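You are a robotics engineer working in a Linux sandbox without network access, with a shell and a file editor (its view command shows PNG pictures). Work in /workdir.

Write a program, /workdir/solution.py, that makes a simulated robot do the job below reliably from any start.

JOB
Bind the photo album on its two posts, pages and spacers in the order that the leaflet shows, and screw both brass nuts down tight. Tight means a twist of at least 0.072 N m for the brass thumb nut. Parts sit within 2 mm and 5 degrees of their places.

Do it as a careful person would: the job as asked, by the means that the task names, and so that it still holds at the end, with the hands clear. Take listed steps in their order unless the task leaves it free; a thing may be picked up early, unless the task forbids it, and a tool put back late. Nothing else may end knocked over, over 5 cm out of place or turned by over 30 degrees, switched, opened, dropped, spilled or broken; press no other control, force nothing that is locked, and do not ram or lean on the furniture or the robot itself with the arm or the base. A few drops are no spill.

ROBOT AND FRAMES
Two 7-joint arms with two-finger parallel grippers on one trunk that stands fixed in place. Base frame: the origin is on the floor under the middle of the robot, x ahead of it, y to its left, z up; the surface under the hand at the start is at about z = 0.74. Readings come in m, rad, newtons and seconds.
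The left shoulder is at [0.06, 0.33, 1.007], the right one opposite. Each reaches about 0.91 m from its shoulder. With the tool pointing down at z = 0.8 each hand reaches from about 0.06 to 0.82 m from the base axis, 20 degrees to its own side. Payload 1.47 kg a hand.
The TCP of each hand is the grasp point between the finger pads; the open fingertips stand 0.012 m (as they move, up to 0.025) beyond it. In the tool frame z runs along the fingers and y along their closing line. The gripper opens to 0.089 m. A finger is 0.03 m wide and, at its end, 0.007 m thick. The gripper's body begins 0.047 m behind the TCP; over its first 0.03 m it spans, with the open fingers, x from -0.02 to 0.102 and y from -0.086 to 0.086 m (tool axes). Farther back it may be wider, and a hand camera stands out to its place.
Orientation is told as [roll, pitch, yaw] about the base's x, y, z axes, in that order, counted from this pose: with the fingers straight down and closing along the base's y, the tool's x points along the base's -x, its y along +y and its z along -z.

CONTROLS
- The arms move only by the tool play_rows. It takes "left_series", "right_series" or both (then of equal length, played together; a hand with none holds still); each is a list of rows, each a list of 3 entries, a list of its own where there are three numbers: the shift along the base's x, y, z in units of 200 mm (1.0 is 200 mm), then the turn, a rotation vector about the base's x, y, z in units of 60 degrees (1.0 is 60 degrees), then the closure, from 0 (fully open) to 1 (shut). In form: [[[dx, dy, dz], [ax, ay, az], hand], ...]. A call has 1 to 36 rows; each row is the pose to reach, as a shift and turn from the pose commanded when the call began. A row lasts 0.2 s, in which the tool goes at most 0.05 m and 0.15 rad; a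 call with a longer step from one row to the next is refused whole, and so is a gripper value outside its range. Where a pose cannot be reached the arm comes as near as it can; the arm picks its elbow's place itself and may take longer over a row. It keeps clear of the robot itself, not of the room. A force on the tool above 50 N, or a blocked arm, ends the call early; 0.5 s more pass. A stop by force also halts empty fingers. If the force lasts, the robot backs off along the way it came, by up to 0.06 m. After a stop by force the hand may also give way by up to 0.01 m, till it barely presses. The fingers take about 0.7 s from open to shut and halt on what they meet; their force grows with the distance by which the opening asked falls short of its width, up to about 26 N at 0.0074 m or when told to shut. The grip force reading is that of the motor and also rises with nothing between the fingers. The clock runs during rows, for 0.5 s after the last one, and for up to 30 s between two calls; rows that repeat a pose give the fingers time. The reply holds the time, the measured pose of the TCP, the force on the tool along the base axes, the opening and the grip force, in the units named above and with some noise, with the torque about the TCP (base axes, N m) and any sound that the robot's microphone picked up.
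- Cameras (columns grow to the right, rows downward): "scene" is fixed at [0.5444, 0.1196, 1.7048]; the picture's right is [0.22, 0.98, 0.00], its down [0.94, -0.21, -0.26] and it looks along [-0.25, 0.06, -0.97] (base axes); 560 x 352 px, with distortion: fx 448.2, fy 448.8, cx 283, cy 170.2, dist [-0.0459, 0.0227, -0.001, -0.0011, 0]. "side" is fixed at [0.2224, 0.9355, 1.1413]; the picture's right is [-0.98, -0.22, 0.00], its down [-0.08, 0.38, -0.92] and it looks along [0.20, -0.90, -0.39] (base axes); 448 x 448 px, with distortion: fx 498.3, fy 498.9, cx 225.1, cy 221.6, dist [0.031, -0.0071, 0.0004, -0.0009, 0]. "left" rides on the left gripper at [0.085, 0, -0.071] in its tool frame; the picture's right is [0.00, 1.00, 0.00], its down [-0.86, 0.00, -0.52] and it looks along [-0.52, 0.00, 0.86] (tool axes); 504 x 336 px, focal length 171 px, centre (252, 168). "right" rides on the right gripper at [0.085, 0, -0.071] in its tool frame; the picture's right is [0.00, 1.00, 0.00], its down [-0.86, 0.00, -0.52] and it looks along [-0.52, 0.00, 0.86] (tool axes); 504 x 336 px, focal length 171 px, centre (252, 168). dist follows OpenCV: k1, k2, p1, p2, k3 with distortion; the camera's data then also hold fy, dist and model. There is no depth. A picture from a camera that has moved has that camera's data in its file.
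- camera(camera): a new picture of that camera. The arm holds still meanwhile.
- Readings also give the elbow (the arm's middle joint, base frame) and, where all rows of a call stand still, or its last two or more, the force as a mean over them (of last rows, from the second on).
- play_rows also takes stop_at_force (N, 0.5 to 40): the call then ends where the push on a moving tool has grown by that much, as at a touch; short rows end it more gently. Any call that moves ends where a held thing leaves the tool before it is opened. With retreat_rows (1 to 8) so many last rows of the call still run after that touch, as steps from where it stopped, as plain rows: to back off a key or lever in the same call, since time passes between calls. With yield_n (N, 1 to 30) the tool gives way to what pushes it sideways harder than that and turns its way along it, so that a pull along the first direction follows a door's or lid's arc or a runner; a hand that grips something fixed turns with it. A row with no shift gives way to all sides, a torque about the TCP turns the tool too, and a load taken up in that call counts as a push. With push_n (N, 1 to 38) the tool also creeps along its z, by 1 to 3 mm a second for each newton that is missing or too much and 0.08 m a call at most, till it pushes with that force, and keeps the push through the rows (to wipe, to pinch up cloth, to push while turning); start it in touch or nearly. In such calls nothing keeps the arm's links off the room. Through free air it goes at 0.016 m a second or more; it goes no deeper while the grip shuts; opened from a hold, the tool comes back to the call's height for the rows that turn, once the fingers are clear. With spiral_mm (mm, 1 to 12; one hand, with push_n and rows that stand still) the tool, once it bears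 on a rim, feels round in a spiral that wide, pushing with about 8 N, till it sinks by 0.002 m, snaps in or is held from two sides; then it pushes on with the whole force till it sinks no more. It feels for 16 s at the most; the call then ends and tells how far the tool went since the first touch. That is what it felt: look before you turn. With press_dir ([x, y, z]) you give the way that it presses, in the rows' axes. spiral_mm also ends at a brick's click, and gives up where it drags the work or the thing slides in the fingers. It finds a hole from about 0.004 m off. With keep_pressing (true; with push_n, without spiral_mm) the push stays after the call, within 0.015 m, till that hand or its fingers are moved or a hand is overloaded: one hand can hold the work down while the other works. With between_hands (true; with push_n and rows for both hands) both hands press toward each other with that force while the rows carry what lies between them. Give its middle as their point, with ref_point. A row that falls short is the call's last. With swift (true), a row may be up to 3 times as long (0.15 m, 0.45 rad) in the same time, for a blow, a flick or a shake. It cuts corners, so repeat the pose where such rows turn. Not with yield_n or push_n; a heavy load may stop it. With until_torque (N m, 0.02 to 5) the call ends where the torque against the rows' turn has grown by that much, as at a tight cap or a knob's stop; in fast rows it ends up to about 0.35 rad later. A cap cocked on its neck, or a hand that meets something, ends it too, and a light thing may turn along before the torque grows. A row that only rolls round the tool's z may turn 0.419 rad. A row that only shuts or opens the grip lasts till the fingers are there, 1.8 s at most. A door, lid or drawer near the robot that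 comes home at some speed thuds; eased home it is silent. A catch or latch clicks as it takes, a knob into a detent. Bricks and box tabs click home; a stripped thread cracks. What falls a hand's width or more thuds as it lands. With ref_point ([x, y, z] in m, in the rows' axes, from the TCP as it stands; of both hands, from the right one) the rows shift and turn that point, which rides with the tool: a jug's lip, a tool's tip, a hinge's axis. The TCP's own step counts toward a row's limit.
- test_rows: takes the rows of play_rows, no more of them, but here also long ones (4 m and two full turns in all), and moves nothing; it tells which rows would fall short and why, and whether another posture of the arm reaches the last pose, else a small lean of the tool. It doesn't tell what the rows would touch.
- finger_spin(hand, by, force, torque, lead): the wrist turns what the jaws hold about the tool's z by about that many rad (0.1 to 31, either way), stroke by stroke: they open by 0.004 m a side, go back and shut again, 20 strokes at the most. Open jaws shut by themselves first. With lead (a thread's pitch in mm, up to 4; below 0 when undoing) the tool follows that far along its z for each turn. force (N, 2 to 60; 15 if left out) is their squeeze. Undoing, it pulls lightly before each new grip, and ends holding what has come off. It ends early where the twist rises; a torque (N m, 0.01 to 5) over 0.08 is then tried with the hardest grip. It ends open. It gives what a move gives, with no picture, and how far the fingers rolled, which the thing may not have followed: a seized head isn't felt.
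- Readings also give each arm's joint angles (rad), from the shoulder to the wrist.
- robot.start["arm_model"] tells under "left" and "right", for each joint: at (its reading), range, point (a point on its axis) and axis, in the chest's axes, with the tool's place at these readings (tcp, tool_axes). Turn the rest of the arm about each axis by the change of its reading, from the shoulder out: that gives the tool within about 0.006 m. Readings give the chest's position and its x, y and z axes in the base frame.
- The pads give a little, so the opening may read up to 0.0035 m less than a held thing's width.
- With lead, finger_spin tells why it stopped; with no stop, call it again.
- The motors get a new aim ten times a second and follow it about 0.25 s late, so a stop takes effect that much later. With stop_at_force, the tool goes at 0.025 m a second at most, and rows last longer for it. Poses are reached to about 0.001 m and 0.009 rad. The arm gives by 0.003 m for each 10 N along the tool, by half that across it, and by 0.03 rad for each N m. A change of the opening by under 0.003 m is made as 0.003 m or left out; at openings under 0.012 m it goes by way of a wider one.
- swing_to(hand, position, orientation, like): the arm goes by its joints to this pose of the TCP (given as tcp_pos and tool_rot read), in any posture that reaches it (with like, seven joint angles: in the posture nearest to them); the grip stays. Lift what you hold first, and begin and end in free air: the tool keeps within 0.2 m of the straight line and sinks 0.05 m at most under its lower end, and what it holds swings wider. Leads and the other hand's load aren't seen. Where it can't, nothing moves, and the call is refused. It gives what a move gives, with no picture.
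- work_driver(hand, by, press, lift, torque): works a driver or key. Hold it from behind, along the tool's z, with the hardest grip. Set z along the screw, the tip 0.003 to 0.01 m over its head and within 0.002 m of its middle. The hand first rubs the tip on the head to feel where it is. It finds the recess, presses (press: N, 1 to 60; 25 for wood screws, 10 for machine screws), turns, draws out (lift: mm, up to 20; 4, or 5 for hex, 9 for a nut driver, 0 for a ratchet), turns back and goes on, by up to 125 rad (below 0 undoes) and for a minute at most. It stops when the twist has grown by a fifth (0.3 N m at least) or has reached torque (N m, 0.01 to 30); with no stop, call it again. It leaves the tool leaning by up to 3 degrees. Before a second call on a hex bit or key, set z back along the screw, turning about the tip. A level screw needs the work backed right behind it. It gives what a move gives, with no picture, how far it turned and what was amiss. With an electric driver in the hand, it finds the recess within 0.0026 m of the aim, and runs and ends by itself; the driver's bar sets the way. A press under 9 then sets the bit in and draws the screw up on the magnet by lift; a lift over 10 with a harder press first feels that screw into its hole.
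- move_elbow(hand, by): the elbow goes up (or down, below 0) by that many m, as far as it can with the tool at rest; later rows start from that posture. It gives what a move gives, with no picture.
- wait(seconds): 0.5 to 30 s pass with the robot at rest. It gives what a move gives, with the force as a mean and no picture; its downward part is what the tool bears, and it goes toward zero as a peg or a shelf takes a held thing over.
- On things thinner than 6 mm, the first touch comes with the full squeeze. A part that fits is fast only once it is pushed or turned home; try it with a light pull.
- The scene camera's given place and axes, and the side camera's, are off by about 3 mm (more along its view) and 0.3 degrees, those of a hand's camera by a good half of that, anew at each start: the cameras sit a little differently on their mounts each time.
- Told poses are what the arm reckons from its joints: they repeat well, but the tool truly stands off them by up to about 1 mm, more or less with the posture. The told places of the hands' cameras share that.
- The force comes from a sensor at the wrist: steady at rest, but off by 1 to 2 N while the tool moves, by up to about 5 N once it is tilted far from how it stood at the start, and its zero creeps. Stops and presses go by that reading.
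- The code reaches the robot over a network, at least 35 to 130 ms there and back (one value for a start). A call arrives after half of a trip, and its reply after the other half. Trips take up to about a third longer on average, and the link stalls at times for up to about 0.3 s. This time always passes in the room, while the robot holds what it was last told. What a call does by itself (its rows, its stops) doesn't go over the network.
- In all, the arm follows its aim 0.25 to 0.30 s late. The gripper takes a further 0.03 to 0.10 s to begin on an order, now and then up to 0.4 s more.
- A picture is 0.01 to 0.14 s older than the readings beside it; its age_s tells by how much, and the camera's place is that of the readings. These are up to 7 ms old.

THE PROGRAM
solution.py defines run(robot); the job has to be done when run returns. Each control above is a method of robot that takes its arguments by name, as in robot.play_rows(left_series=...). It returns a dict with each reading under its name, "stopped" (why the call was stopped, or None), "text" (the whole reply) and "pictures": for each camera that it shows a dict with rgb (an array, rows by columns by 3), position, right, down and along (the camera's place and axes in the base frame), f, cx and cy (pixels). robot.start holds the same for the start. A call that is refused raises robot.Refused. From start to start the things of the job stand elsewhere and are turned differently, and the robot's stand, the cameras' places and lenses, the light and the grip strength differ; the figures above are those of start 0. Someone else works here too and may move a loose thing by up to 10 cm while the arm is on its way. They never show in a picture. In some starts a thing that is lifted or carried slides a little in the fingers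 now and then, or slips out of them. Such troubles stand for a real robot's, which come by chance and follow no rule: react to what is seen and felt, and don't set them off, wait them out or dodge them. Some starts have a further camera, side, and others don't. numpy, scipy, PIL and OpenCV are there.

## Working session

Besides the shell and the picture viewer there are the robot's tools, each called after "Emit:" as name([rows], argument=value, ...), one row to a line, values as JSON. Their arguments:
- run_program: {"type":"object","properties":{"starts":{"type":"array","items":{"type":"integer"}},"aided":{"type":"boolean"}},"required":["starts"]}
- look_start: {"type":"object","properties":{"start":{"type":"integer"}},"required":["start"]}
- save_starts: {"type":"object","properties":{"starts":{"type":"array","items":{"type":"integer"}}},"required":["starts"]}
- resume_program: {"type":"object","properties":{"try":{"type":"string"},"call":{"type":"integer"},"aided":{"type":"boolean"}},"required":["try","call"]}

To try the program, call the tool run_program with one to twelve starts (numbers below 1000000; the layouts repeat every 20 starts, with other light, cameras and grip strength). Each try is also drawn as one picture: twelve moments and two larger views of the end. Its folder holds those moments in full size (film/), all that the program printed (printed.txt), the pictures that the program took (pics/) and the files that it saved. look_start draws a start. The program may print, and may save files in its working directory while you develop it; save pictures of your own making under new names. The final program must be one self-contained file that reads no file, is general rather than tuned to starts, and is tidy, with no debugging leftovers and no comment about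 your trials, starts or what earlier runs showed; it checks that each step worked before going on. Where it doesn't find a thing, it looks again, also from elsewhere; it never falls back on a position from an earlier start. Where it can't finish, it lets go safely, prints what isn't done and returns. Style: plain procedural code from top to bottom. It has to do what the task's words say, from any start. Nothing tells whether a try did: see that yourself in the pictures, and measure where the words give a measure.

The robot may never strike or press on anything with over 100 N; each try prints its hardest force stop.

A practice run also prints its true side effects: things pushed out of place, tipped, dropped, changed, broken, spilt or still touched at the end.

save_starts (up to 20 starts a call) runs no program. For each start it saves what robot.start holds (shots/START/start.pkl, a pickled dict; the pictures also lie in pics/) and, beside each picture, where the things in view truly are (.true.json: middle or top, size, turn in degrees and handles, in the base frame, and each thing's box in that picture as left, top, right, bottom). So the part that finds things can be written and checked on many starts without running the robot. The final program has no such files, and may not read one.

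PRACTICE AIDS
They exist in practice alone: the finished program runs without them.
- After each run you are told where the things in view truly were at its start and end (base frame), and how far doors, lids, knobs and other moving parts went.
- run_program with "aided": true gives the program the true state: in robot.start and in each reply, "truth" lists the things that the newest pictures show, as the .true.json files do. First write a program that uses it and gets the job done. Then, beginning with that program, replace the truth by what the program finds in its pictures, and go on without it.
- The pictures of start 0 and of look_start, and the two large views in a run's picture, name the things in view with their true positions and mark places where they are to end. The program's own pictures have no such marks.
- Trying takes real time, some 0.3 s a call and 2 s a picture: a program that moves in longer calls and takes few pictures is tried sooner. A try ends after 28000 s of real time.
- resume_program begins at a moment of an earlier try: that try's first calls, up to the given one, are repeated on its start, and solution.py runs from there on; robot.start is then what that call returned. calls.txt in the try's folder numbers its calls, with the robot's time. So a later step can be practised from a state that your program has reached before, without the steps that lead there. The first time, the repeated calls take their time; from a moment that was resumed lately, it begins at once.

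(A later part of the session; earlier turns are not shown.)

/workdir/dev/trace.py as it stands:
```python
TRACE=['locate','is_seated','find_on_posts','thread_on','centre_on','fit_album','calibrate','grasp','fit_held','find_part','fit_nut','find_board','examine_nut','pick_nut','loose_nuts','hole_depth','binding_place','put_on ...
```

```bash
cd /workdir; ls; wc -l src/*; cat build.sh; cat src/a_head.py src/b_arm.py
```

```text
__pycache__
build.sh
dev
pics
runs
shots
solution.py
src
start0
tmp
  122 src/a_head.py
  244 src/b_arm.py
  337 src/c_see.py
  137 src/d_find.py
  226 src/e_stack.py
  120 src/f_nutsee.py
  218 src/g_nuts.py
   43 src/h_run.py
 1447 total
#!/bin/bash
# usage: build.sh [final | extra dev file]
cd /workdir
if [ "$1" = final ]; then cat src/[a-z]_*.py > solution.py
else ( cat src/[a-z]_*.py; [ -n "$1" ] && cat $1; cat dev/trace.py dev/tail.py ) > solution.py; fi
python3 -m py_compile solution.py && wc -l solution.py
"""Bind the photo album: thread pages, spacers and cover on the two posts, then screw both nuts down."""
import cv2
import numpy as np
from scipy.ndimage import gaussian_filter1d
from scipy.spatial.transform import Rotation

MM = 0.001
PI = np.pi
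HANDS = ("left", "right")
SIDE = {"left": 1, "right": -1}
UP = np.array([0.0, 0.0, 1.0])

# Heights in the base frame (m).
TABLE = 0.740
BOARD = TABLE + 8 * MM
RIBS = TABLE + 15.8 * MM
TRAVEL = TABLE + 0.085
SWING = TABLE + 0.135

# Sizes (mm). A flat part's frame lies midway between its holes or posts, on the plate's underside,
# with x towards the spine and z up.
PAGES = ("blue", "red", "orange", "green")
ORDER = ("blue", "spacer", "red", "spacer", "orange", "spacer", "green", "cover")
TAB = {"blue": 21, "red": 7, "orange": -7, "green": -21}
PLATE = {
    "page": dict(x=(-105, 11), half=28, thick=2.4, under=0, grip=-12),
    "spacer": dict(x=(-11, 11), half=28, thick=3, under=0, grip=0),
    "cover": dict(x=(-105, 11), half=28, thick=4, under=3, grip=-12),
    "back": dict(x=(-107, 13), half=30, thick=5.6, under=0, grip=0),
}
POST_Y, POST_RADIUS, POST_SHOULDER, POST_TOP, HOLE_RADIUS = 18, 2.35, 32, 40, 3
NUT_RADIUS, NUT_TOP_RADIUS, NUT_HEIGHT, NUT_MIDDLE = 7.4, 6.5, 13, 6.7
THREAD_PITCH, THREAD_TURN = 0.8, 38
BOARD_HALF = (140, 125)
FULL_GAP = 88.9

# The tool's lean, and its yaw, at which a nut that is let go tips over by a quarter turn.
NUT_TIP, NUT_TIP_YAW = np.radians(62), np.radians(120)

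# Hue, its tolerance (degrees) and the range of saturation, after white balance.
COLOURS = {
    "teal": (185, 13, 0.20, 0.70),
    "blue": (208, 12, 0.25, 0.70),
    "red": (7, 13, 0.40, 0.90),
    "orange": (32, 13, 0.48, 0.90),
    "green": (101, 20, 0.27, 0.60),
    "tan": (37, 10, 0.25, 0.50),
    "pink": (348, 16, 0.30, 0.80),
    "brass": (44, 12, 0.54, 1.10),
    "cream": (50, 38, -1.0, 0.30),
    "plain": (0, 999, -1.0, 0.21),
}

# Sideways offsets (mm) at which a hole is tried on a post, in turn.
PROBES = ((0, 0), (-0.8, 0), (0.8, 0), (0, 0), (0, 0.8), (0, -0.8), (-0.8, 0.8), (0.8, -0.8), (-1.6, 0), (1.6, 0),
          (-0.8, -0.8), (0.8, 0.8))

# What the program knows: the robot, its last readings, the commanded poses and the things seen.
state = {}


class Failed(Exception):
    """A step that could not be done."""


# ---------------------------------------------------------------- geometry

def wrap(angle):
    return (angle + PI) % (2 * PI) - PI


def rotation(vector):
    return Rotation.from_rotvec(vector).as_matrix()


def frame(position, axes=np.eye(3)):
    pose = np.eye(4)
    pose[:3, :3], pose[:3, 3] = axes, position
    return pose


def flat(position, yaw):
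    return frame(position, rotation(yaw * UP))


def blend(a, b, share):
    turn = Rotation.from_matrix(b[:3, :3] @ a[:3, :3].T).as_rotvec()
    return frame(a[:3, 3] + share * (b[:3, 3] - a[:3, 3]), rotation(share * turn) @ a[:3, :3])


def place_of(pose, millimetres):
    """Points given in mm in a thing's frame, in m in the base frame."""
    return np.asarray(millimetres, float) * MM @ pose[:3, :3].T + pose[:3, 3]


def yaw_of(pose):
    return np.arctan2(-pose[0, 1], pose[1, 1])


def lean_of(pose):
    return np.arccos(np.clip(abs(pose[2, 2]), 0, 1))


def apart(a, b):
    """Horizontal distance between two places."""
    return np.hypot(a[0] - b[0], a[1] - b[1])


def covers(pose, xs, half, points):
    """Which points lie over a rectangle (mm) in a pose's frame."""
    local = place_of(np.linalg.inv(pose), points / MM) / MM
    return (xs[0] < local[..., 0]) & (local[..., 0] < xs[1]) & (np.abs(local[..., 1]) < half)


def kind_of(part):
    return "page" if part in PAGES else part


def colour_of(part):
    return {"spacer": "tan", "cover": "teal", "back": "teal"}.get(part, part)


# ---------------------------------------------------------------- arms

def tool(position, yaw, tilt=0.0):
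    """A tool pose: fingers down, turned by yaw, and leaning by tilt so that its camera rises."""
    return frame(position, Rotation.from_euler("yz", [tilt, yaw]).as_matrix() @ np.diag([-1.0, 1.0, -1.0]))


def finger_length(gap):
    """How far (mm) the fingertips stand beyond the TCP at an opening (mm)."""
    return np.sqrt(55 ** 2 - (gap / 2 - 9) ** 2) - 29.8


def command(control, **arguments):
    """Call one of the robot's controls and keep its readings."""
    try:
        reply = getattr(state["robot"], control)(**arguments)
    except state["robot"].Refused as refusal:
        raise Failed(str(refusal))
    state["now"] = {**state["now"], **reply}
    return reply


def measured(hand):
    now = state["now"]
    axes = Rotation.from_euler("xyz", now[hand + "_tool_rot"]).as_matrix() @ np.diag([-1.0, 1.0, -1.0])
    return frame(now[hand + "_tcp_pos"], axes)


def opening(hand):
    return state["now"][hand + "_width"] / MM


def shoulder(hand):
    return np.array(state["model"][hand]["point"][0]) + state["now"]["chest position"]


def reach(hand, position):
    return apart(shoulder(hand), position)


def bearing(hand, position):
    """The angle by which the arm has to swing inward to point at a place."""
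    offset = position - shoulder(hand)
    return -SIDE[hand] * np.arctan2(offset[1], offset[0])


def wrist_angle(hand, pose):
    """The last joint's angle at a pose, with the elbow straight above the arm."""
    return wrap(bearing(hand, pose[:3, 3]) - PI + SIDE[hand] * yaw_of(pose))


def forward(hand, joints):
    """The tool's pose, and each joint's point and axis."""
    model = state["model"][hand]
    link, points, axes = frame(state["now"]["chest position"]), [], []
    for point, axis, angle in zip(np.array(model["point"]), np.array(model["axis"]), joints - model["at"]):
        axis = axis / np.linalg.norm(axis)
        points.append(place_of(link, point / MM))
        axes.append(link[:3, :3] @ axis)
        turn = rotation(axis * angle)
        link = link @ frame(point - turn @ point, turn)
    return link @ frame(model["tcp"], np.array(model["tool_axes"]).T), np.array(points), np.array(axes)


def solve_joints(hand, pose, twist):
    """Joint angles that reach a pose with the upper arm at a given twist; None if there are none."""
    joints = np.array([bearing(hand, pose[:3, 3]) - twist, 0.3, twist, 1.8, 0, 1.0, wrist_angle(hand, pose)])
    free = [0, 1, 3, 4, 5, 6]
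    for _ in range(60):
        at, points, axes = forward(hand, joints)
        turn = Rotation.from_matrix(pose[:3, :3] @ at[:3, :3].T).as_rotvec()
        error = np.r_[pose[:3, 3] - at[:3, 3], 0.3 * turn]
        if np.linalg.norm(error) < 0.3 * MM:
            return np.r_[joints[:6], wrap(joints[6])]
        jacobian = np.vstack([np.cross(axes, at[:3, 3] - points).T, 0.3 * axes.T])[:, free]
        step = jacobian.T @ np.linalg.solve(jacobian @ jacobian.T + 1e-4 * np.eye(6), error)
        joints[free] += step / max(1, np.abs(step).max() / 0.4)
    return None


def posture(hand, pose):
    """Joint angles for a pose with the elbow up and no farther out than the shoulder, as a wall may stand beside it."""
    for twist in np.arange(0, 1.3, 0.2):
        joints = solve_joints(hand, pose, twist)
        if joints is None or SIDE[hand] * (forward(hand, joints)[1][3] - shoulder(hand))[1] < 2 * MM:
            break
    return joints


def margin(hand, pose):
    """How far (rad) the arm is from its joints' ends and from being stretched straight at a pose."""
    joints = posture(hand, pose)
    if joints is None:
        return -1.0
    low, high = np.array(state["model"][hand]["range"]).T
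    return min((joints - low).min(), (high - joints).min(), joints[3] - 0.6)


def play(hand, poses, **options):
    """Play rows through the given tool poses. Tells whether they ended at a touch that was asked for.

    Rows count from the commanded pose, which is not told, so it is tracked and drawn towards the readings.
    """
    start, closure = state["aim"][hand], float(np.clip(1 - state["gap"][hand] / FULL_GAP, 0, 1))
    rows = [[((pose[:3, 3] - start[:3, 3]) / 0.2).tolist(),
             (Rotation.from_matrix(pose[:3, :3] @ start[:3, :3].T).as_rotvec() / (PI / 3)).tolist(), closure]
            for pose in poses]
    stopped = command("play_rows", **{hand + "_series": rows}, **options)["stopped"]
    way, at = poses[-1][:3, 3] - start[:3, 3], measured(hand)
    if stopped and "row's line" in stopped and np.linalg.norm(way) > 0.1 * MM:
        share = (at[:3, 3] - start[:3, 3]) @ way / (way @ way)
        state["aim"][hand] = frame(start[:3, 3] + share * way, start[:3, :3])
        return True
    if stopped or np.linalg.norm(at[:3, 3] - poses[-1][:3, 3]) > 8 * MM:
        state["aim"][hand] = at
        raise Failed(stopped or "the %s arm fell short" % hand)
    state["aim"][hand] = blend(poses[-1], at, 0.35 * (np.linalg.norm(way) > 2 * MM))
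    return False


def move(hand, goal, step=30, **options):
    """Move straight to a pose by step mm a row, turning the way that the wrist's range allows."""
    start = state["aim"][hand]
    shift = goal[:3, 3] - start[:3, 3]
    wrist = state["now"][hand + "_joint angles"][6] + bearing(hand, goal[:3, 3]) - bearing(hand, start[:3, 3])
    spin = wrap(yaw_of(goal) - yaw_of(start))
    if abs(wrist + SIDE[hand] * spin) > PI and abs(spin) > 0.3:
        spin -= 2 * PI * np.sign(spin)
    bend = Rotation.from_matrix(rotation(-spin * UP) @ goal[:3, :3] @ start[:3, :3].T).as_rotvec()
    count = int(max(np.linalg.norm(shift) / (step * MM), np.hypot(spin, np.linalg.norm(bend)) / 0.14)) + 1
    poses = [frame(start[:3, 3] + share * shift, rotation(share * spin * UP) @ rotation(share * bend) @ start[:3, :3])
             for share in np.arange(1, count + 1) / count]
    batch = 20 if abs(spin) > 2.8 else 32
    return any(play(hand, poses[first:first + batch] + [goal] * (first + batch >= count), **options)
               for first in range(0, count, batch))


def at_height(pose, z):
    return frame([pose[0, 3], pose[1, 3], z], pose[:3, :3])


def rise(hand, z=TRAVEL, step=20):
    if state["aim"][hand][2, 3] < z - MM:
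        move(hand, at_height(state["aim"][hand], z), step=step)


def lower(hand, z, step, force=3.0):
    """Go straight down, gently. Tells whether something was touched."""
    return move(hand, at_height(state["aim"][hand], z), step=step, stop_at_force=force)


def set_gap(hand, gap):
    """Open or shut the fingers to a gap (mm) and return the opening reached."""
    state["gap"][hand] = gap
    play(hand, [state["aim"][hand]] * 3)
    return opening(hand)


def swing(hand, pose):
    """Rise, and go through free air to a high pose by the joints, which also sets the elbow right."""
    joints = posture(hand, pose)
    if joints is None:
        raise Failed("a pose is out of the %s arm's reach" % hand)
    rise(hand, SWING)
    angles = Rotation.from_matrix(pose[:3, :3] @ np.diag([-1.0, 1.0, -1.0])).as_euler("xyz")
    try:
        stopped = command("swing_to", hand=hand, position=pose[:3, 3].tolist(), orientation=angles.tolist(),
                          like=joints.tolist())["stopped"]
    except Failed:
        move(hand, pose)
        return
    state["aim"][hand] = measured(hand) if stopped else pose
    if stopped:
        raise Failed(stopped)


def park(hand):
    """Take a hand up and out of the other one's way."""
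    goal = tool([0.40, 0.50 if hand == "left" else -0.30, TABLE + 0.17], PI)
    if np.linalg.norm(goal - state["aim"][hand]) > 0.01:
        swing(hand, goal)


def make_room(hand, position):
    other = HANDS[1 - HANDS.index(hand)]
    if apart(state["aim"][other][:3, 3], position) < 0.38:
        park(other)


def travel(hand, goal):
    """Take an empty hand over everything on the table to a pose, and open it."""
    make_room(hand, goal[:3, 3])
    rise(hand)
    state["gap"][hand] = FULL_GAP
    if apart(state["aim"][hand][:3, 3], goal[:3, 3]) > 0.12:
        swing(hand, at_height(goal, SWING))
    move(hand, at_height(goal, max(goal[2, 3], TRAVEL)))
    if goal[2, 3] < TRAVEL - 2 * MM:
        move(hand, goal)


def carry(hand, goal, height, step=25):
    """Take a held thing up to a height of the tool, across, and down to a pose."""
    rise(hand, height, step=10)
    make_room(hand, goal[:3, 3])
    move(hand, at_height(goal, max(height, goal[2, 3])), step=step)
    if goal[2, 3] < height - MM:
        move(hand, goal, step=10)


def grasp(hand, goal, width, slack=10, floor=False, spare=3):
    """Come down with the fingers slack mm wider than a thing, and shut them on it at the goal pose.

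    Where the fingertips are to end at a floor, they feel for it first. They may be held up spare mm too high.
    """
    growth = (finger_length(width) - finger_length(width + slack)) * MM
    state["gap"][hand] = width + slack
    move(hand, at_height(goal, state["aim"][hand][2, 3]))
    move(hand, at_height(goal, goal[2, 3] + (9 + spare) * MM), step=15)
    touched = lower(hand, goal[2, 3] - (growth + 2 * MM) * floor, 2)
    z = measured(hand)[2, 3] + growth + 0.6 * MM if touched else goal[2, 3]
    if z > goal[2, 3] + spare * MM:
        raise Failed("the fingers came down on something")
    if touched or floor:
        move(hand, at_height(goal, z))
    set_gap(hand, width + 3)
    if abs(set_gap(hand, width - 8) - width + 1) > 3:
        raise Failed("the fingers missed what they were to take")


def let_go(hand, slack=10):
    set_gap(hand, min(opening(hand) + slack, FULL_GAP))
    rise(hand, max(TRAVEL, state["aim"][hand][2, 3] + 0.02), step=12)


def is_holding(hand):
    return opening(hand) > state["gap"][hand] + 4


def nearer_hand(*positions):
    """The hand for which some places lie best: not stretched out, and not folded up."""
    return min(HANDS, key=lambda hand: max(abs(reach(hand, position) - 0.42) for position in positions))
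```

```bash
cd /workdir; cat src/c_see.py src/d_find.py
```

```text
# ---------------------------------------------------------------- pictures

def project(pic, points):
    offset = np.asarray(points, float) - pic["position"]
    depth = np.maximum(offset @ pic["along"], 1e-3)
    x, y = np.clip(offset @ pic["right"] / depth, -4, 4), np.clip(offset @ pic["down"] / depth, -4, 4)
    if "dist" in pic:
        k1, k2, p1, p2, k3 = pic["dist"]
        r = x * x + y * y
        gain = 1 + k1 * r + k2 * r ** 2 + k3 * r ** 3
        x, y = x * gain + 2 * p1 * x * y + p2 * (r + 2 * x * x), y * gain + p1 * (r + 2 * y * y) + 2 * p2 * x * y
    return np.stack([pic["f"] * x + pic["cx"] - 0.5, pic.get("fy", pic["f"]) * y + pic["cy"] - 0.5], -1)


def sample(image, pixels, method=cv2.INTER_LINEAR):
    """An image's values at a two-dimensional array of pixel places; zero outside it."""
    pixels = np.float32(pixels)
    return cv2.remap(image, pixels[..., 0], pixels[..., 1], method)


def grid(centre, half, z, cell):
    """A level grid of points about a centre; rows run along y and columns along x."""
    x, y = (centre[k] + np.arange(-half[k], half[k], cell) for k in (0, 1))
    return np.stack(np.broadcast_arrays(x[None, :], y[:, None], z), -1)


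def free_view(pic, pose, gap):
    """A mask of the pixels of a hand's picture that its own gripper does not hide."""
    mask = np.ones(pic["rgb"].shape[:2], np.float32)
    mask[292:] = 0
    tip, inner = finger_length(gap), gap / 2
    for side in (1, -1):
        for near, far in (((inner - 0.3, inner + 9, tip), (inner - 0.3, inner + 15, tip - 36)),
                          ((inner - 2, inner + 22, tip - 28), (20, 75, -45))):
            corners = [(x, side * y, z) for *ys, z in (near, far) for y in ys for x in (-16, 17)]
            cv2.fillConvexPoly(mask, cv2.convexHull(np.int32(np.round(project(pic, place_of(pose, corners))))), 0)
    return cv2.erode(mask, np.ones((3, 3)))


def white_balance(pic):
    """Gains that give the table, the commonest pale surface in the work area, its grey-green."""
    colours = sample(pic["image"], project(pic, grid((0.48, 0.1), (0.16, 0.6), TABLE, 5 * MM))).reshape(-1, 3)
    pale = (colours.min(1) > 45) & (colours.max(1) < 245) & (np.ptp(colours, axis=1) < 0.3 * colours.max(1))
    colours = colours[pale]
    if len(colours) < 100:
        return np.ones(3)
    greenness = colours[:, 1] / colours[:, 0]
    table = np.median(colours[greenness > np.median(greenness)], 0)
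    return table.mean() / table * [0.985, 1.06, 0.955]


def prepare(camera, reply):
    """A reply's picture with its camera's place corrected, a mask of the free view, and hue and saturation."""
    pic = dict(reply["pictures"][camera], camera=camera, like={})
    pic["image"] = np.float32(pic["rgb"])
    pic["free"] = np.ones(pic["rgb"].shape[:2], np.float32)
    if camera in HANDS:
        pic["tool"] = measured(camera)
        pic["position"] = pic["position"] + pic["tool"][:3, :3] @ state["mount"].get(camera, np.zeros(3))
        pic["free"] = free_view(pic, pic["tool"], opening(camera))
    if camera not in state["balance"]:
        state["balance"][camera] = white_balance(pic)
    balanced = cv2.GaussianBlur(pic["image"], (0, 0), 0.6) * np.float32(state["balance"][camera] / 255)
    pic["hsv"] = cv2.cvtColor(balanced, cv2.COLOR_RGB2HSV)
    return pic


def look(camera):
    return prepare(camera, command("camera", camera=camera))


def likeness(pic, colour):
    """For each pixel, from 0 to 1, how well it matches one of the COLOURS."""
    if colour not in pic["like"]:
        hue, saturation, value = np.moveaxis(pic["hsv"], 2, 0)
        middle, spread, low, high = COLOURS[colour]
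        terms = (2 - np.abs((hue - middle + 180) % 360 - 180) / spread * 1.5, (saturation - low) / 0.08 + 0.5,
                 (high - saturation) / 0.08 + 0.5, (value - 0.04) / 0.05)
        overexposed = np.clip((value - 0.86) / 0.06, 0, 1) * (saturation < high) * (colour == "cream")
        pic["like"][colour] = np.float32(np.maximum(np.prod(np.clip(terms, 0, 1), 0), overexposed))
    return pic["like"][colour]


# ---------------------------------------------------------------- finding things roughly: templates

def template(part):
    """Patches (colour, x range, y range, weight) in a part's frame; a perfect match scores about 1."""
    plate, colour = PLATE[kind_of(part)], colour_of(part)
    (tail, head), half = plate["x"], plate["half"]
    if part in PAGES:
        tail = -22
    patches = [(colour, tail + 1, head - 1, 1 - half, half - 1, 0.7 if part in PAGES else 1.0),
               (colour, head + 1.5, head + 6, -half, half, -0.25),
               (colour, tail, head, half + 1.5, half + 6, -0.25), (colour, tail, head, -half - 6, -half - 1.5, -0.25)]
    if part in PAGES:
        return patches + [(colour, -114, -106, TAB[part] - 5, TAB[part] + 5, 0.2), ("plain", -99, -27, -22, 22, -0.25),
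                          ("plain", -26, -22.5, -25, 25, 0.15), ("plain", -100, -26, 23, 26, 0.05),
                          ("plain", -100, -26, -26, -23, 0.05)]
    patches.append((colour, tail - 6, tail - 1.5, -half, half, -0.25))
    if part == "cover":
        patches += [("pink", -50, -38, -7, 7, 0.2), ("teal", -84, -72, -19, 19, -0.4)]
    if part == "back":
        patches += [("pink", -60, -34, -7, 7, -0.6), ("plain", -84, -10, -19, 19, -1.0)]
    return patches


def match(pic, patches, points, yaws):
    """The best score, and its yaw, of a template laid at each point of a grid."""
    cell = (points[0, 1, 0] - points[0, 0, 0]) / MM
    pixels = project(pic, points)
    free = sample(pic["free"], pixels)
    size = int(np.hypot(np.abs([p[1:3] for p in patches]).max(), np.abs([p[3:5] for p in patches]).max()) / cell) + 1
    steps = np.arange(-size, size + 1) * cell
    layers = {name: sample(likeness(pic, name), pixels) * free for name in {p[0] for p in patches}}
    scores = np.zeros((len(yaws),) + free.shape, np.float32)
    for score, yaw in zip(scores, yaws):
        x = steps[None, :] * np.cos(yaw) + steps[:, None] * np.sin(yaw)
        y = steps[:, None] * np.cos(yaw) - steps[None, :] * np.sin(yaw)
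        for name, values in layers.items():
            kernel = np.zeros(x.shape, np.float32)
            for _, x0, x1, y0, y1, weight in (p for p in patches if p[0] == name):
                inside = (np.clip(np.minimum(x - x0, x1 - x) / cell + 0.5, 0, 1)
                          * np.clip(np.minimum(y - y0, y1 - y) / cell + 0.5, 0, 1))
                kernel += weight * inside / inside.sum()
            score += cv2.filter2D(values, -1, kernel, borderType=cv2.BORDER_CONSTANT)
    return scores.max(0), np.asarray(yaws)[scores.argmax(0)]


def search(pic, part, z, centre=(0.48, 0.1), half=(0.3, 0.56), cell=2.5 * MM, yaws=None):
    """The likeliest poses of a part that lies at height z, each with its score, the best first."""
    if yaws is None:
        yaws = np.radians(np.arange(-90, 90, 7.5) if part in ("spacer", "back") else np.arange(-180, 180, 7.5))
    points = grid(centre, half, z + PLATE[kind_of(part)]["thick"] * MM, cell)
    score, yaw = match(pic, template(part), points, yaws)
    found = []
    while len(found) < 5 and score.max() > 0.35:
        best = np.unravel_index(score.argmax(), score.shape)
        found.append((float(score[best]), flat([*points[best][:2], z], yaw[best])))
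        score[np.linalg.norm(points - points[best], axis=2) < 0.022] = 0
    return found


# ---------------------------------------------------------------- finding things exactly: edges

def line(a, b, outward, count):
    """Edge samples along a line: rows of point (mm), direction and outward direction."""
    a, b = np.array(a, float), np.array(b, float)
    points = a + (b - a) * (np.arange(count)[:, None] + 0.5) / count
    return np.hstack([points, np.tile(np.r_[(b - a) / np.linalg.norm(b - a), outward], (count, 1))])


def arc(centre, radius, angles):
    outward = np.stack([np.cos(angles), np.sin(angles), 0 * angles], 1)
    return np.hstack([centre + radius * outward, np.cross(UP, outward), outward])


def plate_edges(part, eye):
    """The outline of a part's plain plate as seen from eye (mm, in its frame)."""
    plate = PLATE[kind_of(part)]
    (tail, head), half, top = plate["x"], plate["half"], plate["thick"]
    z = -plate["under"] if eye[0] > head else top
    edges = [line((head, 4 - half, z), (head, half - 4, z), (1, 0, 0), 20)]
    if part in PAGES:
        tail = -23
    else:
        z = 0 if eye[0] < tail else top
        edges.append(line((tail, 4 - half, z), (tail, half - 4, z), (-1, 0, 0), 16))
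    for side in (1, -1):
        z = 0 if side * eye[1] > half else top
        edges.append(line((tail + 3, side * half, z), (head - 3, side * half, z), (0, side, 0), 8 + (head - tail) // 6))
    return np.vstack(edges)


def hole_edges(part):
    top = PLATE[kind_of(part)]["thick"]
    return np.vstack([arc((0, side * POST_Y, top), HOLE_RADIUS, np.arange(12) * PI / 6) for side in (1, -1)])


def post_edges(eye, bottom, side):
    """The outline of a post, from a height (mm) up to its tip."""
    centre = np.array([0, side * POST_Y, 0])
    facing = np.arctan2(eye[1] - centre[1], eye[0] - centre[0])
    edges = [arc(centre + (POST_TOP - 1) * UP, POST_RADIUS, facing + PI + np.linspace(-1.1, 1.1, 5))]
    for outward in (np.array([-np.sin(facing), np.cos(facing), 0]) * way for way in (1, -1)):
        foot = centre + POST_RADIUS * outward
        edges.append(line(foot + bottom * UP, foot + (POST_TOP - 1) * UP, outward, 8))
    return np.vstack(edges)


def nut_edges(eye, face=False):
    """A nut's outline as seen from eye (mm), with the whole rim of the end in view if face is set.

    Its frame lies at its middle, with z towards its closed, narrower end.
    """
    half, angles = NUT_HEIGHT / 2, np.arange(24) * PI / 12
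    slope = (NUT_RADIUS - NUT_TOP_RADIUS) / NUT_HEIGHT
    limit = (NUT_RADIUS + NUT_TOP_RADIUS) / 2 - slope * eye[2]
    facing = np.cos(angles) * eye[0] + np.sin(angles) * eye[1] > limit
    edges = []
    for end, radius in ((1, NUT_TOP_RADIUS), (-1, NUT_RADIUS)):
        in_view = end * eye[2] > half
        edges.append(arc(end * half * UP, radius, angles[(facing != in_view) | (face and in_view)]))
        edges[-1][:, 8] = end
        angle = np.arctan2(eye[1], eye[0]) + end * np.arccos(np.clip(limit / np.hypot(*eye[:2]), -1, 1))
        outward = np.array([np.cos(angle), np.sin(angle), 0])
        edges.append(line(NUT_RADIUS * outward - half * UP, NUT_TOP_RADIUS * outward + half * UP, outward, 5))
    return np.vstack(edges)


def find_edges(pic, pose, edges, span, colour):
    """Search span pixels across each edge: for where a colour ends, or without one for the sharpest change.

    Returns the pixel found, the edge's normal in the picture, and whether it is in view and was found.
    """
    pixels = project(pic, place_of(pose, edges[:, :3]))
    along = project(pic, place_of(pose, edges[:, :3] + 0.1 * edges[:, 3:6])) - pixels
    normal = along[:, ::-1] * [1, -1] / (np.linalg.norm(along, axis=1, keepdims=True) + 1e-9)
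    outward = project(pic, place_of(pose, edges[:, :3] + 0.1 * edges[:, 6:9])) - pixels
    normal *= np.where((normal * outward).sum(1) < 0, -1, 1)[:, None]
    steps = np.arange(-span - 2, span + 2.01, 0.25)
    path = pixels[:, None] + normal[:, None] * steps[None, :, None]
    if colour:
        slope = -gaussian_filter1d(sample(likeness(pic, colour), path), 4, axis=1, order=1, mode="nearest") * 30
    else:
        slope = gaussian_filter1d(sample(pic["image"], path, cv2.INTER_CUBIC), 2.5, axis=1, order=1, mode="nearest")
        slope = np.linalg.norm(slope, axis=2)
    peak = (slope * (1 - 0.3 * (steps / span) ** 2))[:, 8:-8].argmax(1) + 8
    before, top, after = (slope[np.arange(len(peak)), peak + k] for k in (-1, 0, 1))
    offset = steps[peak] + 0.25 * np.clip((before - after) / (2 * (before - 2 * top + after) - 1e-9), -2, 2)
    seen = sample(pic["free"], path[:, [len(steps) // 2 - 6, len(steps) // 2 + 6]]).min(1) > 0.99
    return pixels + normal * offset[:, None], normal, seen, seen & (top > 1.0) & (peak > 8) & (peak < len(steps) - 9)


def fit(pics, pose, edges_from, spread, spans, colour=None):
    """Move a pose till the edges that edges_from(eye) lists lie on those in the pictures.

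    spread tells how far it may be off: x, y, z in mm and three turns in degrees, in its own frame.
    Returns the pose and the share of the edges in view that agree with it.
    """
    def moved(change):
        return pose @ frame(change[:3] * MM, rotation(np.radians(change[3:])))

    def misses(change):
        return np.concatenate([((project(pic, place_of(moved(change), edges[:, :3])) - pixel) * normal).sum(1)[found]
                               for pic, edges, (pixel, normal, _, found) in views])

    change, prior = np.zeros(6), 1 / np.square(np.maximum(spread, 1e-3))
    for span in spans:
        views = []
        for pic in pics:
            edges = edges_from(place_of(np.linalg.inv(moved(change)), pic["position"] / MM) / MM)
            views.append((pic, edges, find_edges(pic, moved(change), edges, span, colour)))
        for _ in range(3):
            miss = misses(change)
            jacobian = np.stack([(misses(change + 0.01 * axis) - miss) / 0.01 for axis in np.eye(6)], 1)
            weighted = jacobian.T / (1 + (miss / (0.25 * span)) ** 2)
            change -= np.linalg.solve(weighted @ jacobian + np.diag(prior), weighted @ miss + prior * change)
    seen = sum(view[2][2].sum() for view in views)
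    return moved(change), (np.abs(misses(change)) < 0.9).sum() / max(seen, 0.5 * sum(len(view[1]) for view in views))


def calibrate(hand, pic):
    """Find how the camera sits on its mount from where it sees the open fingers."""
    edges = np.vstack([edge for side in (1, -1) for edge in (
        line((14.6, side * 52.3, 9.5), (14.6, side * 52.3, -3), (0, side, 0), 10),
        line((10.6, side * 44.8, 11.05), (-11.8, side * 44.8, 11.05), (0, -side, 0), 14),
        line((-14.8, side * 44.8, 8), (-14.8, side * 44.8, -17), (0, -side, 0), 12),
        line((14.6, side * 47.3, 11.05), (14.6, side * 51.3, 11.05), (0, 0, 1), 3))])
    nominal = frame(pic["position"], pic["tool"][:3, :3]) @ frame([-0.085, 0, 0.071])
    whole = dict(pic, free=np.ones_like(pic["free"]))
    fingers, share = fit([whole], nominal, lambda eye: edges, (3, 3, 3, 0, 0, 0), (7, 5, 3, 2, 1.5, 1.5))
    if share > 0.75:
        state["mount"][hand] = -(np.linalg.inv(nominal) @ fingers)[:3, 3]
    return share > 0.75


def hide(pic, pose, xs, half, zs):
    """A picture in which what a box covers (mm, in a pose's frame) no longer counts as in view."""
    corners = [(x, y, z) for x in xs for y in (-half, half) for z in zs]
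    mask = np.ones_like(pic["free"])
    cv2.fillConvexPoly(mask, cv2.convexHull(np.int32(np.round(project(pic, place_of(pose, corners))))), 0)
    return dict(pic, free=pic["free"] * cv2.erode(mask, np.ones((5, 5))))


def part_edges(part, eye):
    if part == "back":
        return np.vstack([plate_edges(part, eye), post_edges(eye, 12, 1), post_edges(eye, 12, -1)])
    return np.vstack([plate_edges(part, eye), hole_edges(part)])


def fit_plate(pics, part, pose, spread):
    """A flat part's exact pose from a rough one, and how well the pictures agree."""
    pose, rough = fit(pics, pose, lambda eye: plate_edges(part, eye), spread, (8, 5, 3), colour_of(part))
    fits = [fit(pics, pose @ frame([shift * MM, 0, 0]), lambda eye: part_edges(part, eye), np.minimum(spread, 2),
                (2.5, 1.5, 1.5)) for shift in (0, -1.5, 1.5)]
    pose, share = max(fits, key=lambda result: result[1])
    return pose, min(share, rough + 0.3)


def fit_held(pic, part, hold, spread):
    """A held part's pose in the tool's frame, and how well the picture agrees. The pads centre and square it."""
    squared = frame([hold[0, 3], 0, hold[2, 3]], rotation([0, np.arcsin(hold[2, 0]) * -1, 0]) @ np.diag([1.0, -1.0, -1.0]))
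    fits = [fit([pic], pic["tool"] @ squared @ frame([0, 0, drop * MM], rotation([roll, 0, 0])),
                lambda eye: part_edges(part, eye), (spread, 0.2, 1.5 + spread, 3, 2, 0.3), (4, 2.5, 1.5, 1.5))
            for drop, roll in ((0, 0), (0, 0.07), (0, -0.07), (-2.5, 0), (2.5, 0))]
    pose, share = max(fits, key=lambda result: result[1])
    return np.linalg.inv(pic["tool"]) @ pose, share


def stack_height(parts):
    """The height (mm) of the album with these parts on its back."""
    return sum(PLATE[kind_of(part)]["thick"] + PLATE[kind_of(part)]["under"] for part in ["back", *parts])


def nut_seat(side):
    """The middle (mm, in the album's frame) of a nut that is screwed down."""
    return np.array([0, side * POST_Y, stack_height(ORDER) + NUT_HEIGHT / 2])


def album_edges(eye):
    """The back's end, and each post or the nut on it."""
    edges = [line((13, -26, 0), (13, 26, 0), (1, 0, 0), 24)]
    for side in (1, -1):
        if side in state["capped"]:
            edges.append(nut_edges(eye - nut_seat(side), True) + np.r_[nut_seat(side), np.zeros(6)])
        else:
            edges.append(post_edges(eye, stack_height(state["stack"]) + 1, side))
    return np.vstack(edges)


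def fit_album(pics, pose):
    """The album's exact pose from a close guess, and how well the pictures agree."""
    start = flat([pose[0, 3], pose[1, 3], TABLE], yaw_of(pose))
    return max((fit(pics, start @ frame([shift * MM, 0, 0]), album_edges, (2, 2, 0.5, 0, 0, 3), (4, 2.5, 1.5, 1.5))
                for shift in (0, -1.5, 1.5)), key=lambda result: result[1])


# ---------------------------------------------------------------- looking for the flat parts

def over(pose, x, z=TRAVEL):
    """The tool above a point x mm along a part, closing across it, with its camera on the spine's side."""
    return tool([*place_of(pose, (x, 0, 0))[:2], z], yaw_of(pose) + PI)


def middle_of(part, pose):
    return place_of(pose, (np.mean(PLATE[kind_of(part)]["x"]), 0, 0))


def reversed_pose(part, pose):
    return flat(2 * middle_of(part, pose) - pose[:3, 3], yaw_of(pose) + PI)


def shows_posts(pic, pose):
    """From 0 to 1, how much brass there is where an album at this pose has the tops of its posts."""
    points = [[(0, side * POST_Y, z) for z in np.linspace(POST_TOP - 6, POST_TOP, 4)] for side in (1, -1)]
    pixels = project(pic, place_of(flat([*pose[:2, 3], TABLE], yaw_of(pose)), points))
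    return sample(cv2.dilate(likeness(pic, "brass"), np.ones((3, 3))), pixels).mean()


def survey(shift=0.0):
    """Pictures of the whole work place, from both hands and from above."""
    for hand, y in (("left", 0.32), ("right", -0.12)):
        swing(hand, tool([0.44 + shift, y, TABLE + 0.24], PI, 0.3))
        set_gap(hand, FULL_GAP)
    state["survey"] = [look(hand) for hand in HANDS] + [look("scene")]


def find_board(pic):
    """The pose of the board below a hand's survey picture, or None."""
    x, y = BOARD_HALF
    patches = [patch for side in (1, -1) for near, far, weight in ((-9, -1, 0.25), (2, 12, -0.25)) for patch in (
        ("cream", *sorted((side * (x + near), side * (x + far))), -y, y, weight),
        ("cream", -x, x, *sorted((side * (y + near), side * (y + far))), weight))]
    points = grid(pic["tool"][:2, 3], (0.4, 0.36), BOARD, 4 * MM)
    score, yaw = match(pic, patches, points, np.radians(np.arange(-30, 31, 2)))
    score[np.abs(points[..., 1] - pic["tool"][1, 3]) > 0.2] = 0
    best = np.unravel_index(score.argmax(), score.shape)
    edges = np.vstack([edge for side in (1, -1) for edge in (
        line((side * x, -y, 0), (side * x, y, 0), (side, 0, 0), 30),
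        line((-x, side * y, 0), (x, side * y, 0), (0, side, 0), 30))])
    pose, share = fit([pic], flat(points[best], yaw[best]), lambda eye: edges, (5, 5, 0, 0, 0, 3), (4, 2.5, 1.5))
    return pose if share > 0.6 and score[best] > 0.15 else None


def merged(hits, distance):
    """Hits (score, place, ...) from several pictures, each thing once, the best first; agreement adds to the score."""
    kept = []
    for hit in sorted(hits, key=lambda hit: -hit[0]):
        twins = [entry for entry in kept if apart(entry[1], hit[1]) < distance]
        if twins:
            twins[0][0] += 0.3 * hit[0]
        else:
            kept.append(list(hit))
    return sorted(kept, key=lambda entry: -entry[0])


def find_boards():
    """The poses of the pages' board and of the cover's board."""
    for shift in (0.0, -0.06, 0.06):
        survey(shift)
        boards = [find_board(pic) for pic in state["survey"][:2]]
        if all(board is not None for board in boards):
            return boards
    raise Failed("the two boards were not found")


def candidates(part, z):
    """Rough poses of a part in the survey's pictures, the likeliest first."""
    hits = [(score - 0.15 * (pic["camera"] == "scene"), pose[:3, 3], pose)
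            for pic in state["survey"] for score, pose in search(pic, part, z)]
    return [pose for score, _, pose in merged(hits, 0.016) if score > 0.45]


def is_bound(pose):
    return bool(state["stack"]) and apart(pose[:3, 3], state["album"][:3, 3]) < 0.008


def centre_on(hand, part, rough):
    """Bring the camera over the holes or posts of a part that is near a rough pose.

    Returns the picture and the part's pose in it, or None if no such part is in view.
    """
    for _ in range(4):
        travel(hand, over(rough, -60, TRAVEL + 0.015))
        pic = look(hand)
        hits = search(pic, part, rough[2, 3], rough[:3, 3], (0.13, 0.13), 2 * MM)
        hits = [(score - 2 * apart(middle_of(part, pose), middle_of(part, rough)), pose) for score, pose in hits
                if score > 0.5 and not (part == "spacer" and is_bound(pose))]
        if not hits:
            return None
        pose = max(hits, key=lambda hit: hit[0])[1]
        if part in ("spacer", "back"):
            pose = max((pose, reversed_pose(part, pose)), key=lambda way: shows_posts(pic, way) * (part == "back")
                       + 0.02 * np.cos(yaw_of(way) - yaw_of(rough)))
        if apart(pose[:3, 3], rough[:3, 3]) < 0.015 and abs(wrap(yaw_of(pose) - yaw_of(rough))) < 0.25:
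            return pic, pose
        rough = pose
    return None


def find_part(hand, part, rough):
    """The exact pose of a loose part, from two close pictures; None if it is not near the rough pose."""
    found = centre_on(hand, part, rough)
    if not found:
        return None
    above, pose = found
    pose, _ = fit_plate([above], part, pose, (4, 4, 0, 0, 0, 5))
    move(hand, over(pose, -25, TRAVEL - 0.005))
    pics, eye = [above, look(hand)], above["position"]
    floors = (TABLE,) if part == "back" else (RIBS, BOARD, TABLE, TABLE + stack_height(state["stack"]) * MM)
    starts = [frame(eye + (pose[:3, 3] - eye) * (z - eye[2]) / (pose[2, 3] - eye[2]), pose[:3, :3]) for z in floors]
    pose, share = max((fit_plate(pics, part, start, (3, 3, 2, 1, 1, 4)) for start in starts), key=lambda result: result[1])
    return pose if share > 0.6 else None


def locate(part):
    """Find a loose part exactly. Returns the hand that is over it, and its pose."""
    for shift in (None, 0.0, -0.08, 0.05):
        if shift is not None:
            survey(shift)
        places = [state["lost"].pop(part)] if part in state["lost"] else []
        places += [pose for pose in candidates(part, TABLE if part == "back" else RIBS)
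                   if not any(apart(pose[:3, 3], gone[:3, 3]) < 0.015 for gone in state["taken"] if shift is None)
                   and not (part == "spacer" and is_bound(pose))]
        for rough in places[:3]:
            if part == "spacer" and np.cos(yaw_of(rough)) < 0:
                rough = reversed_pose(part, rough)
            hand = nearer_hand(rough[:3, 3], state["place"][:3, 3])
            pose = find_part(hand, part, rough)
            if pose is not None:
                return hand, pose
    raise Failed("it was not found")
```

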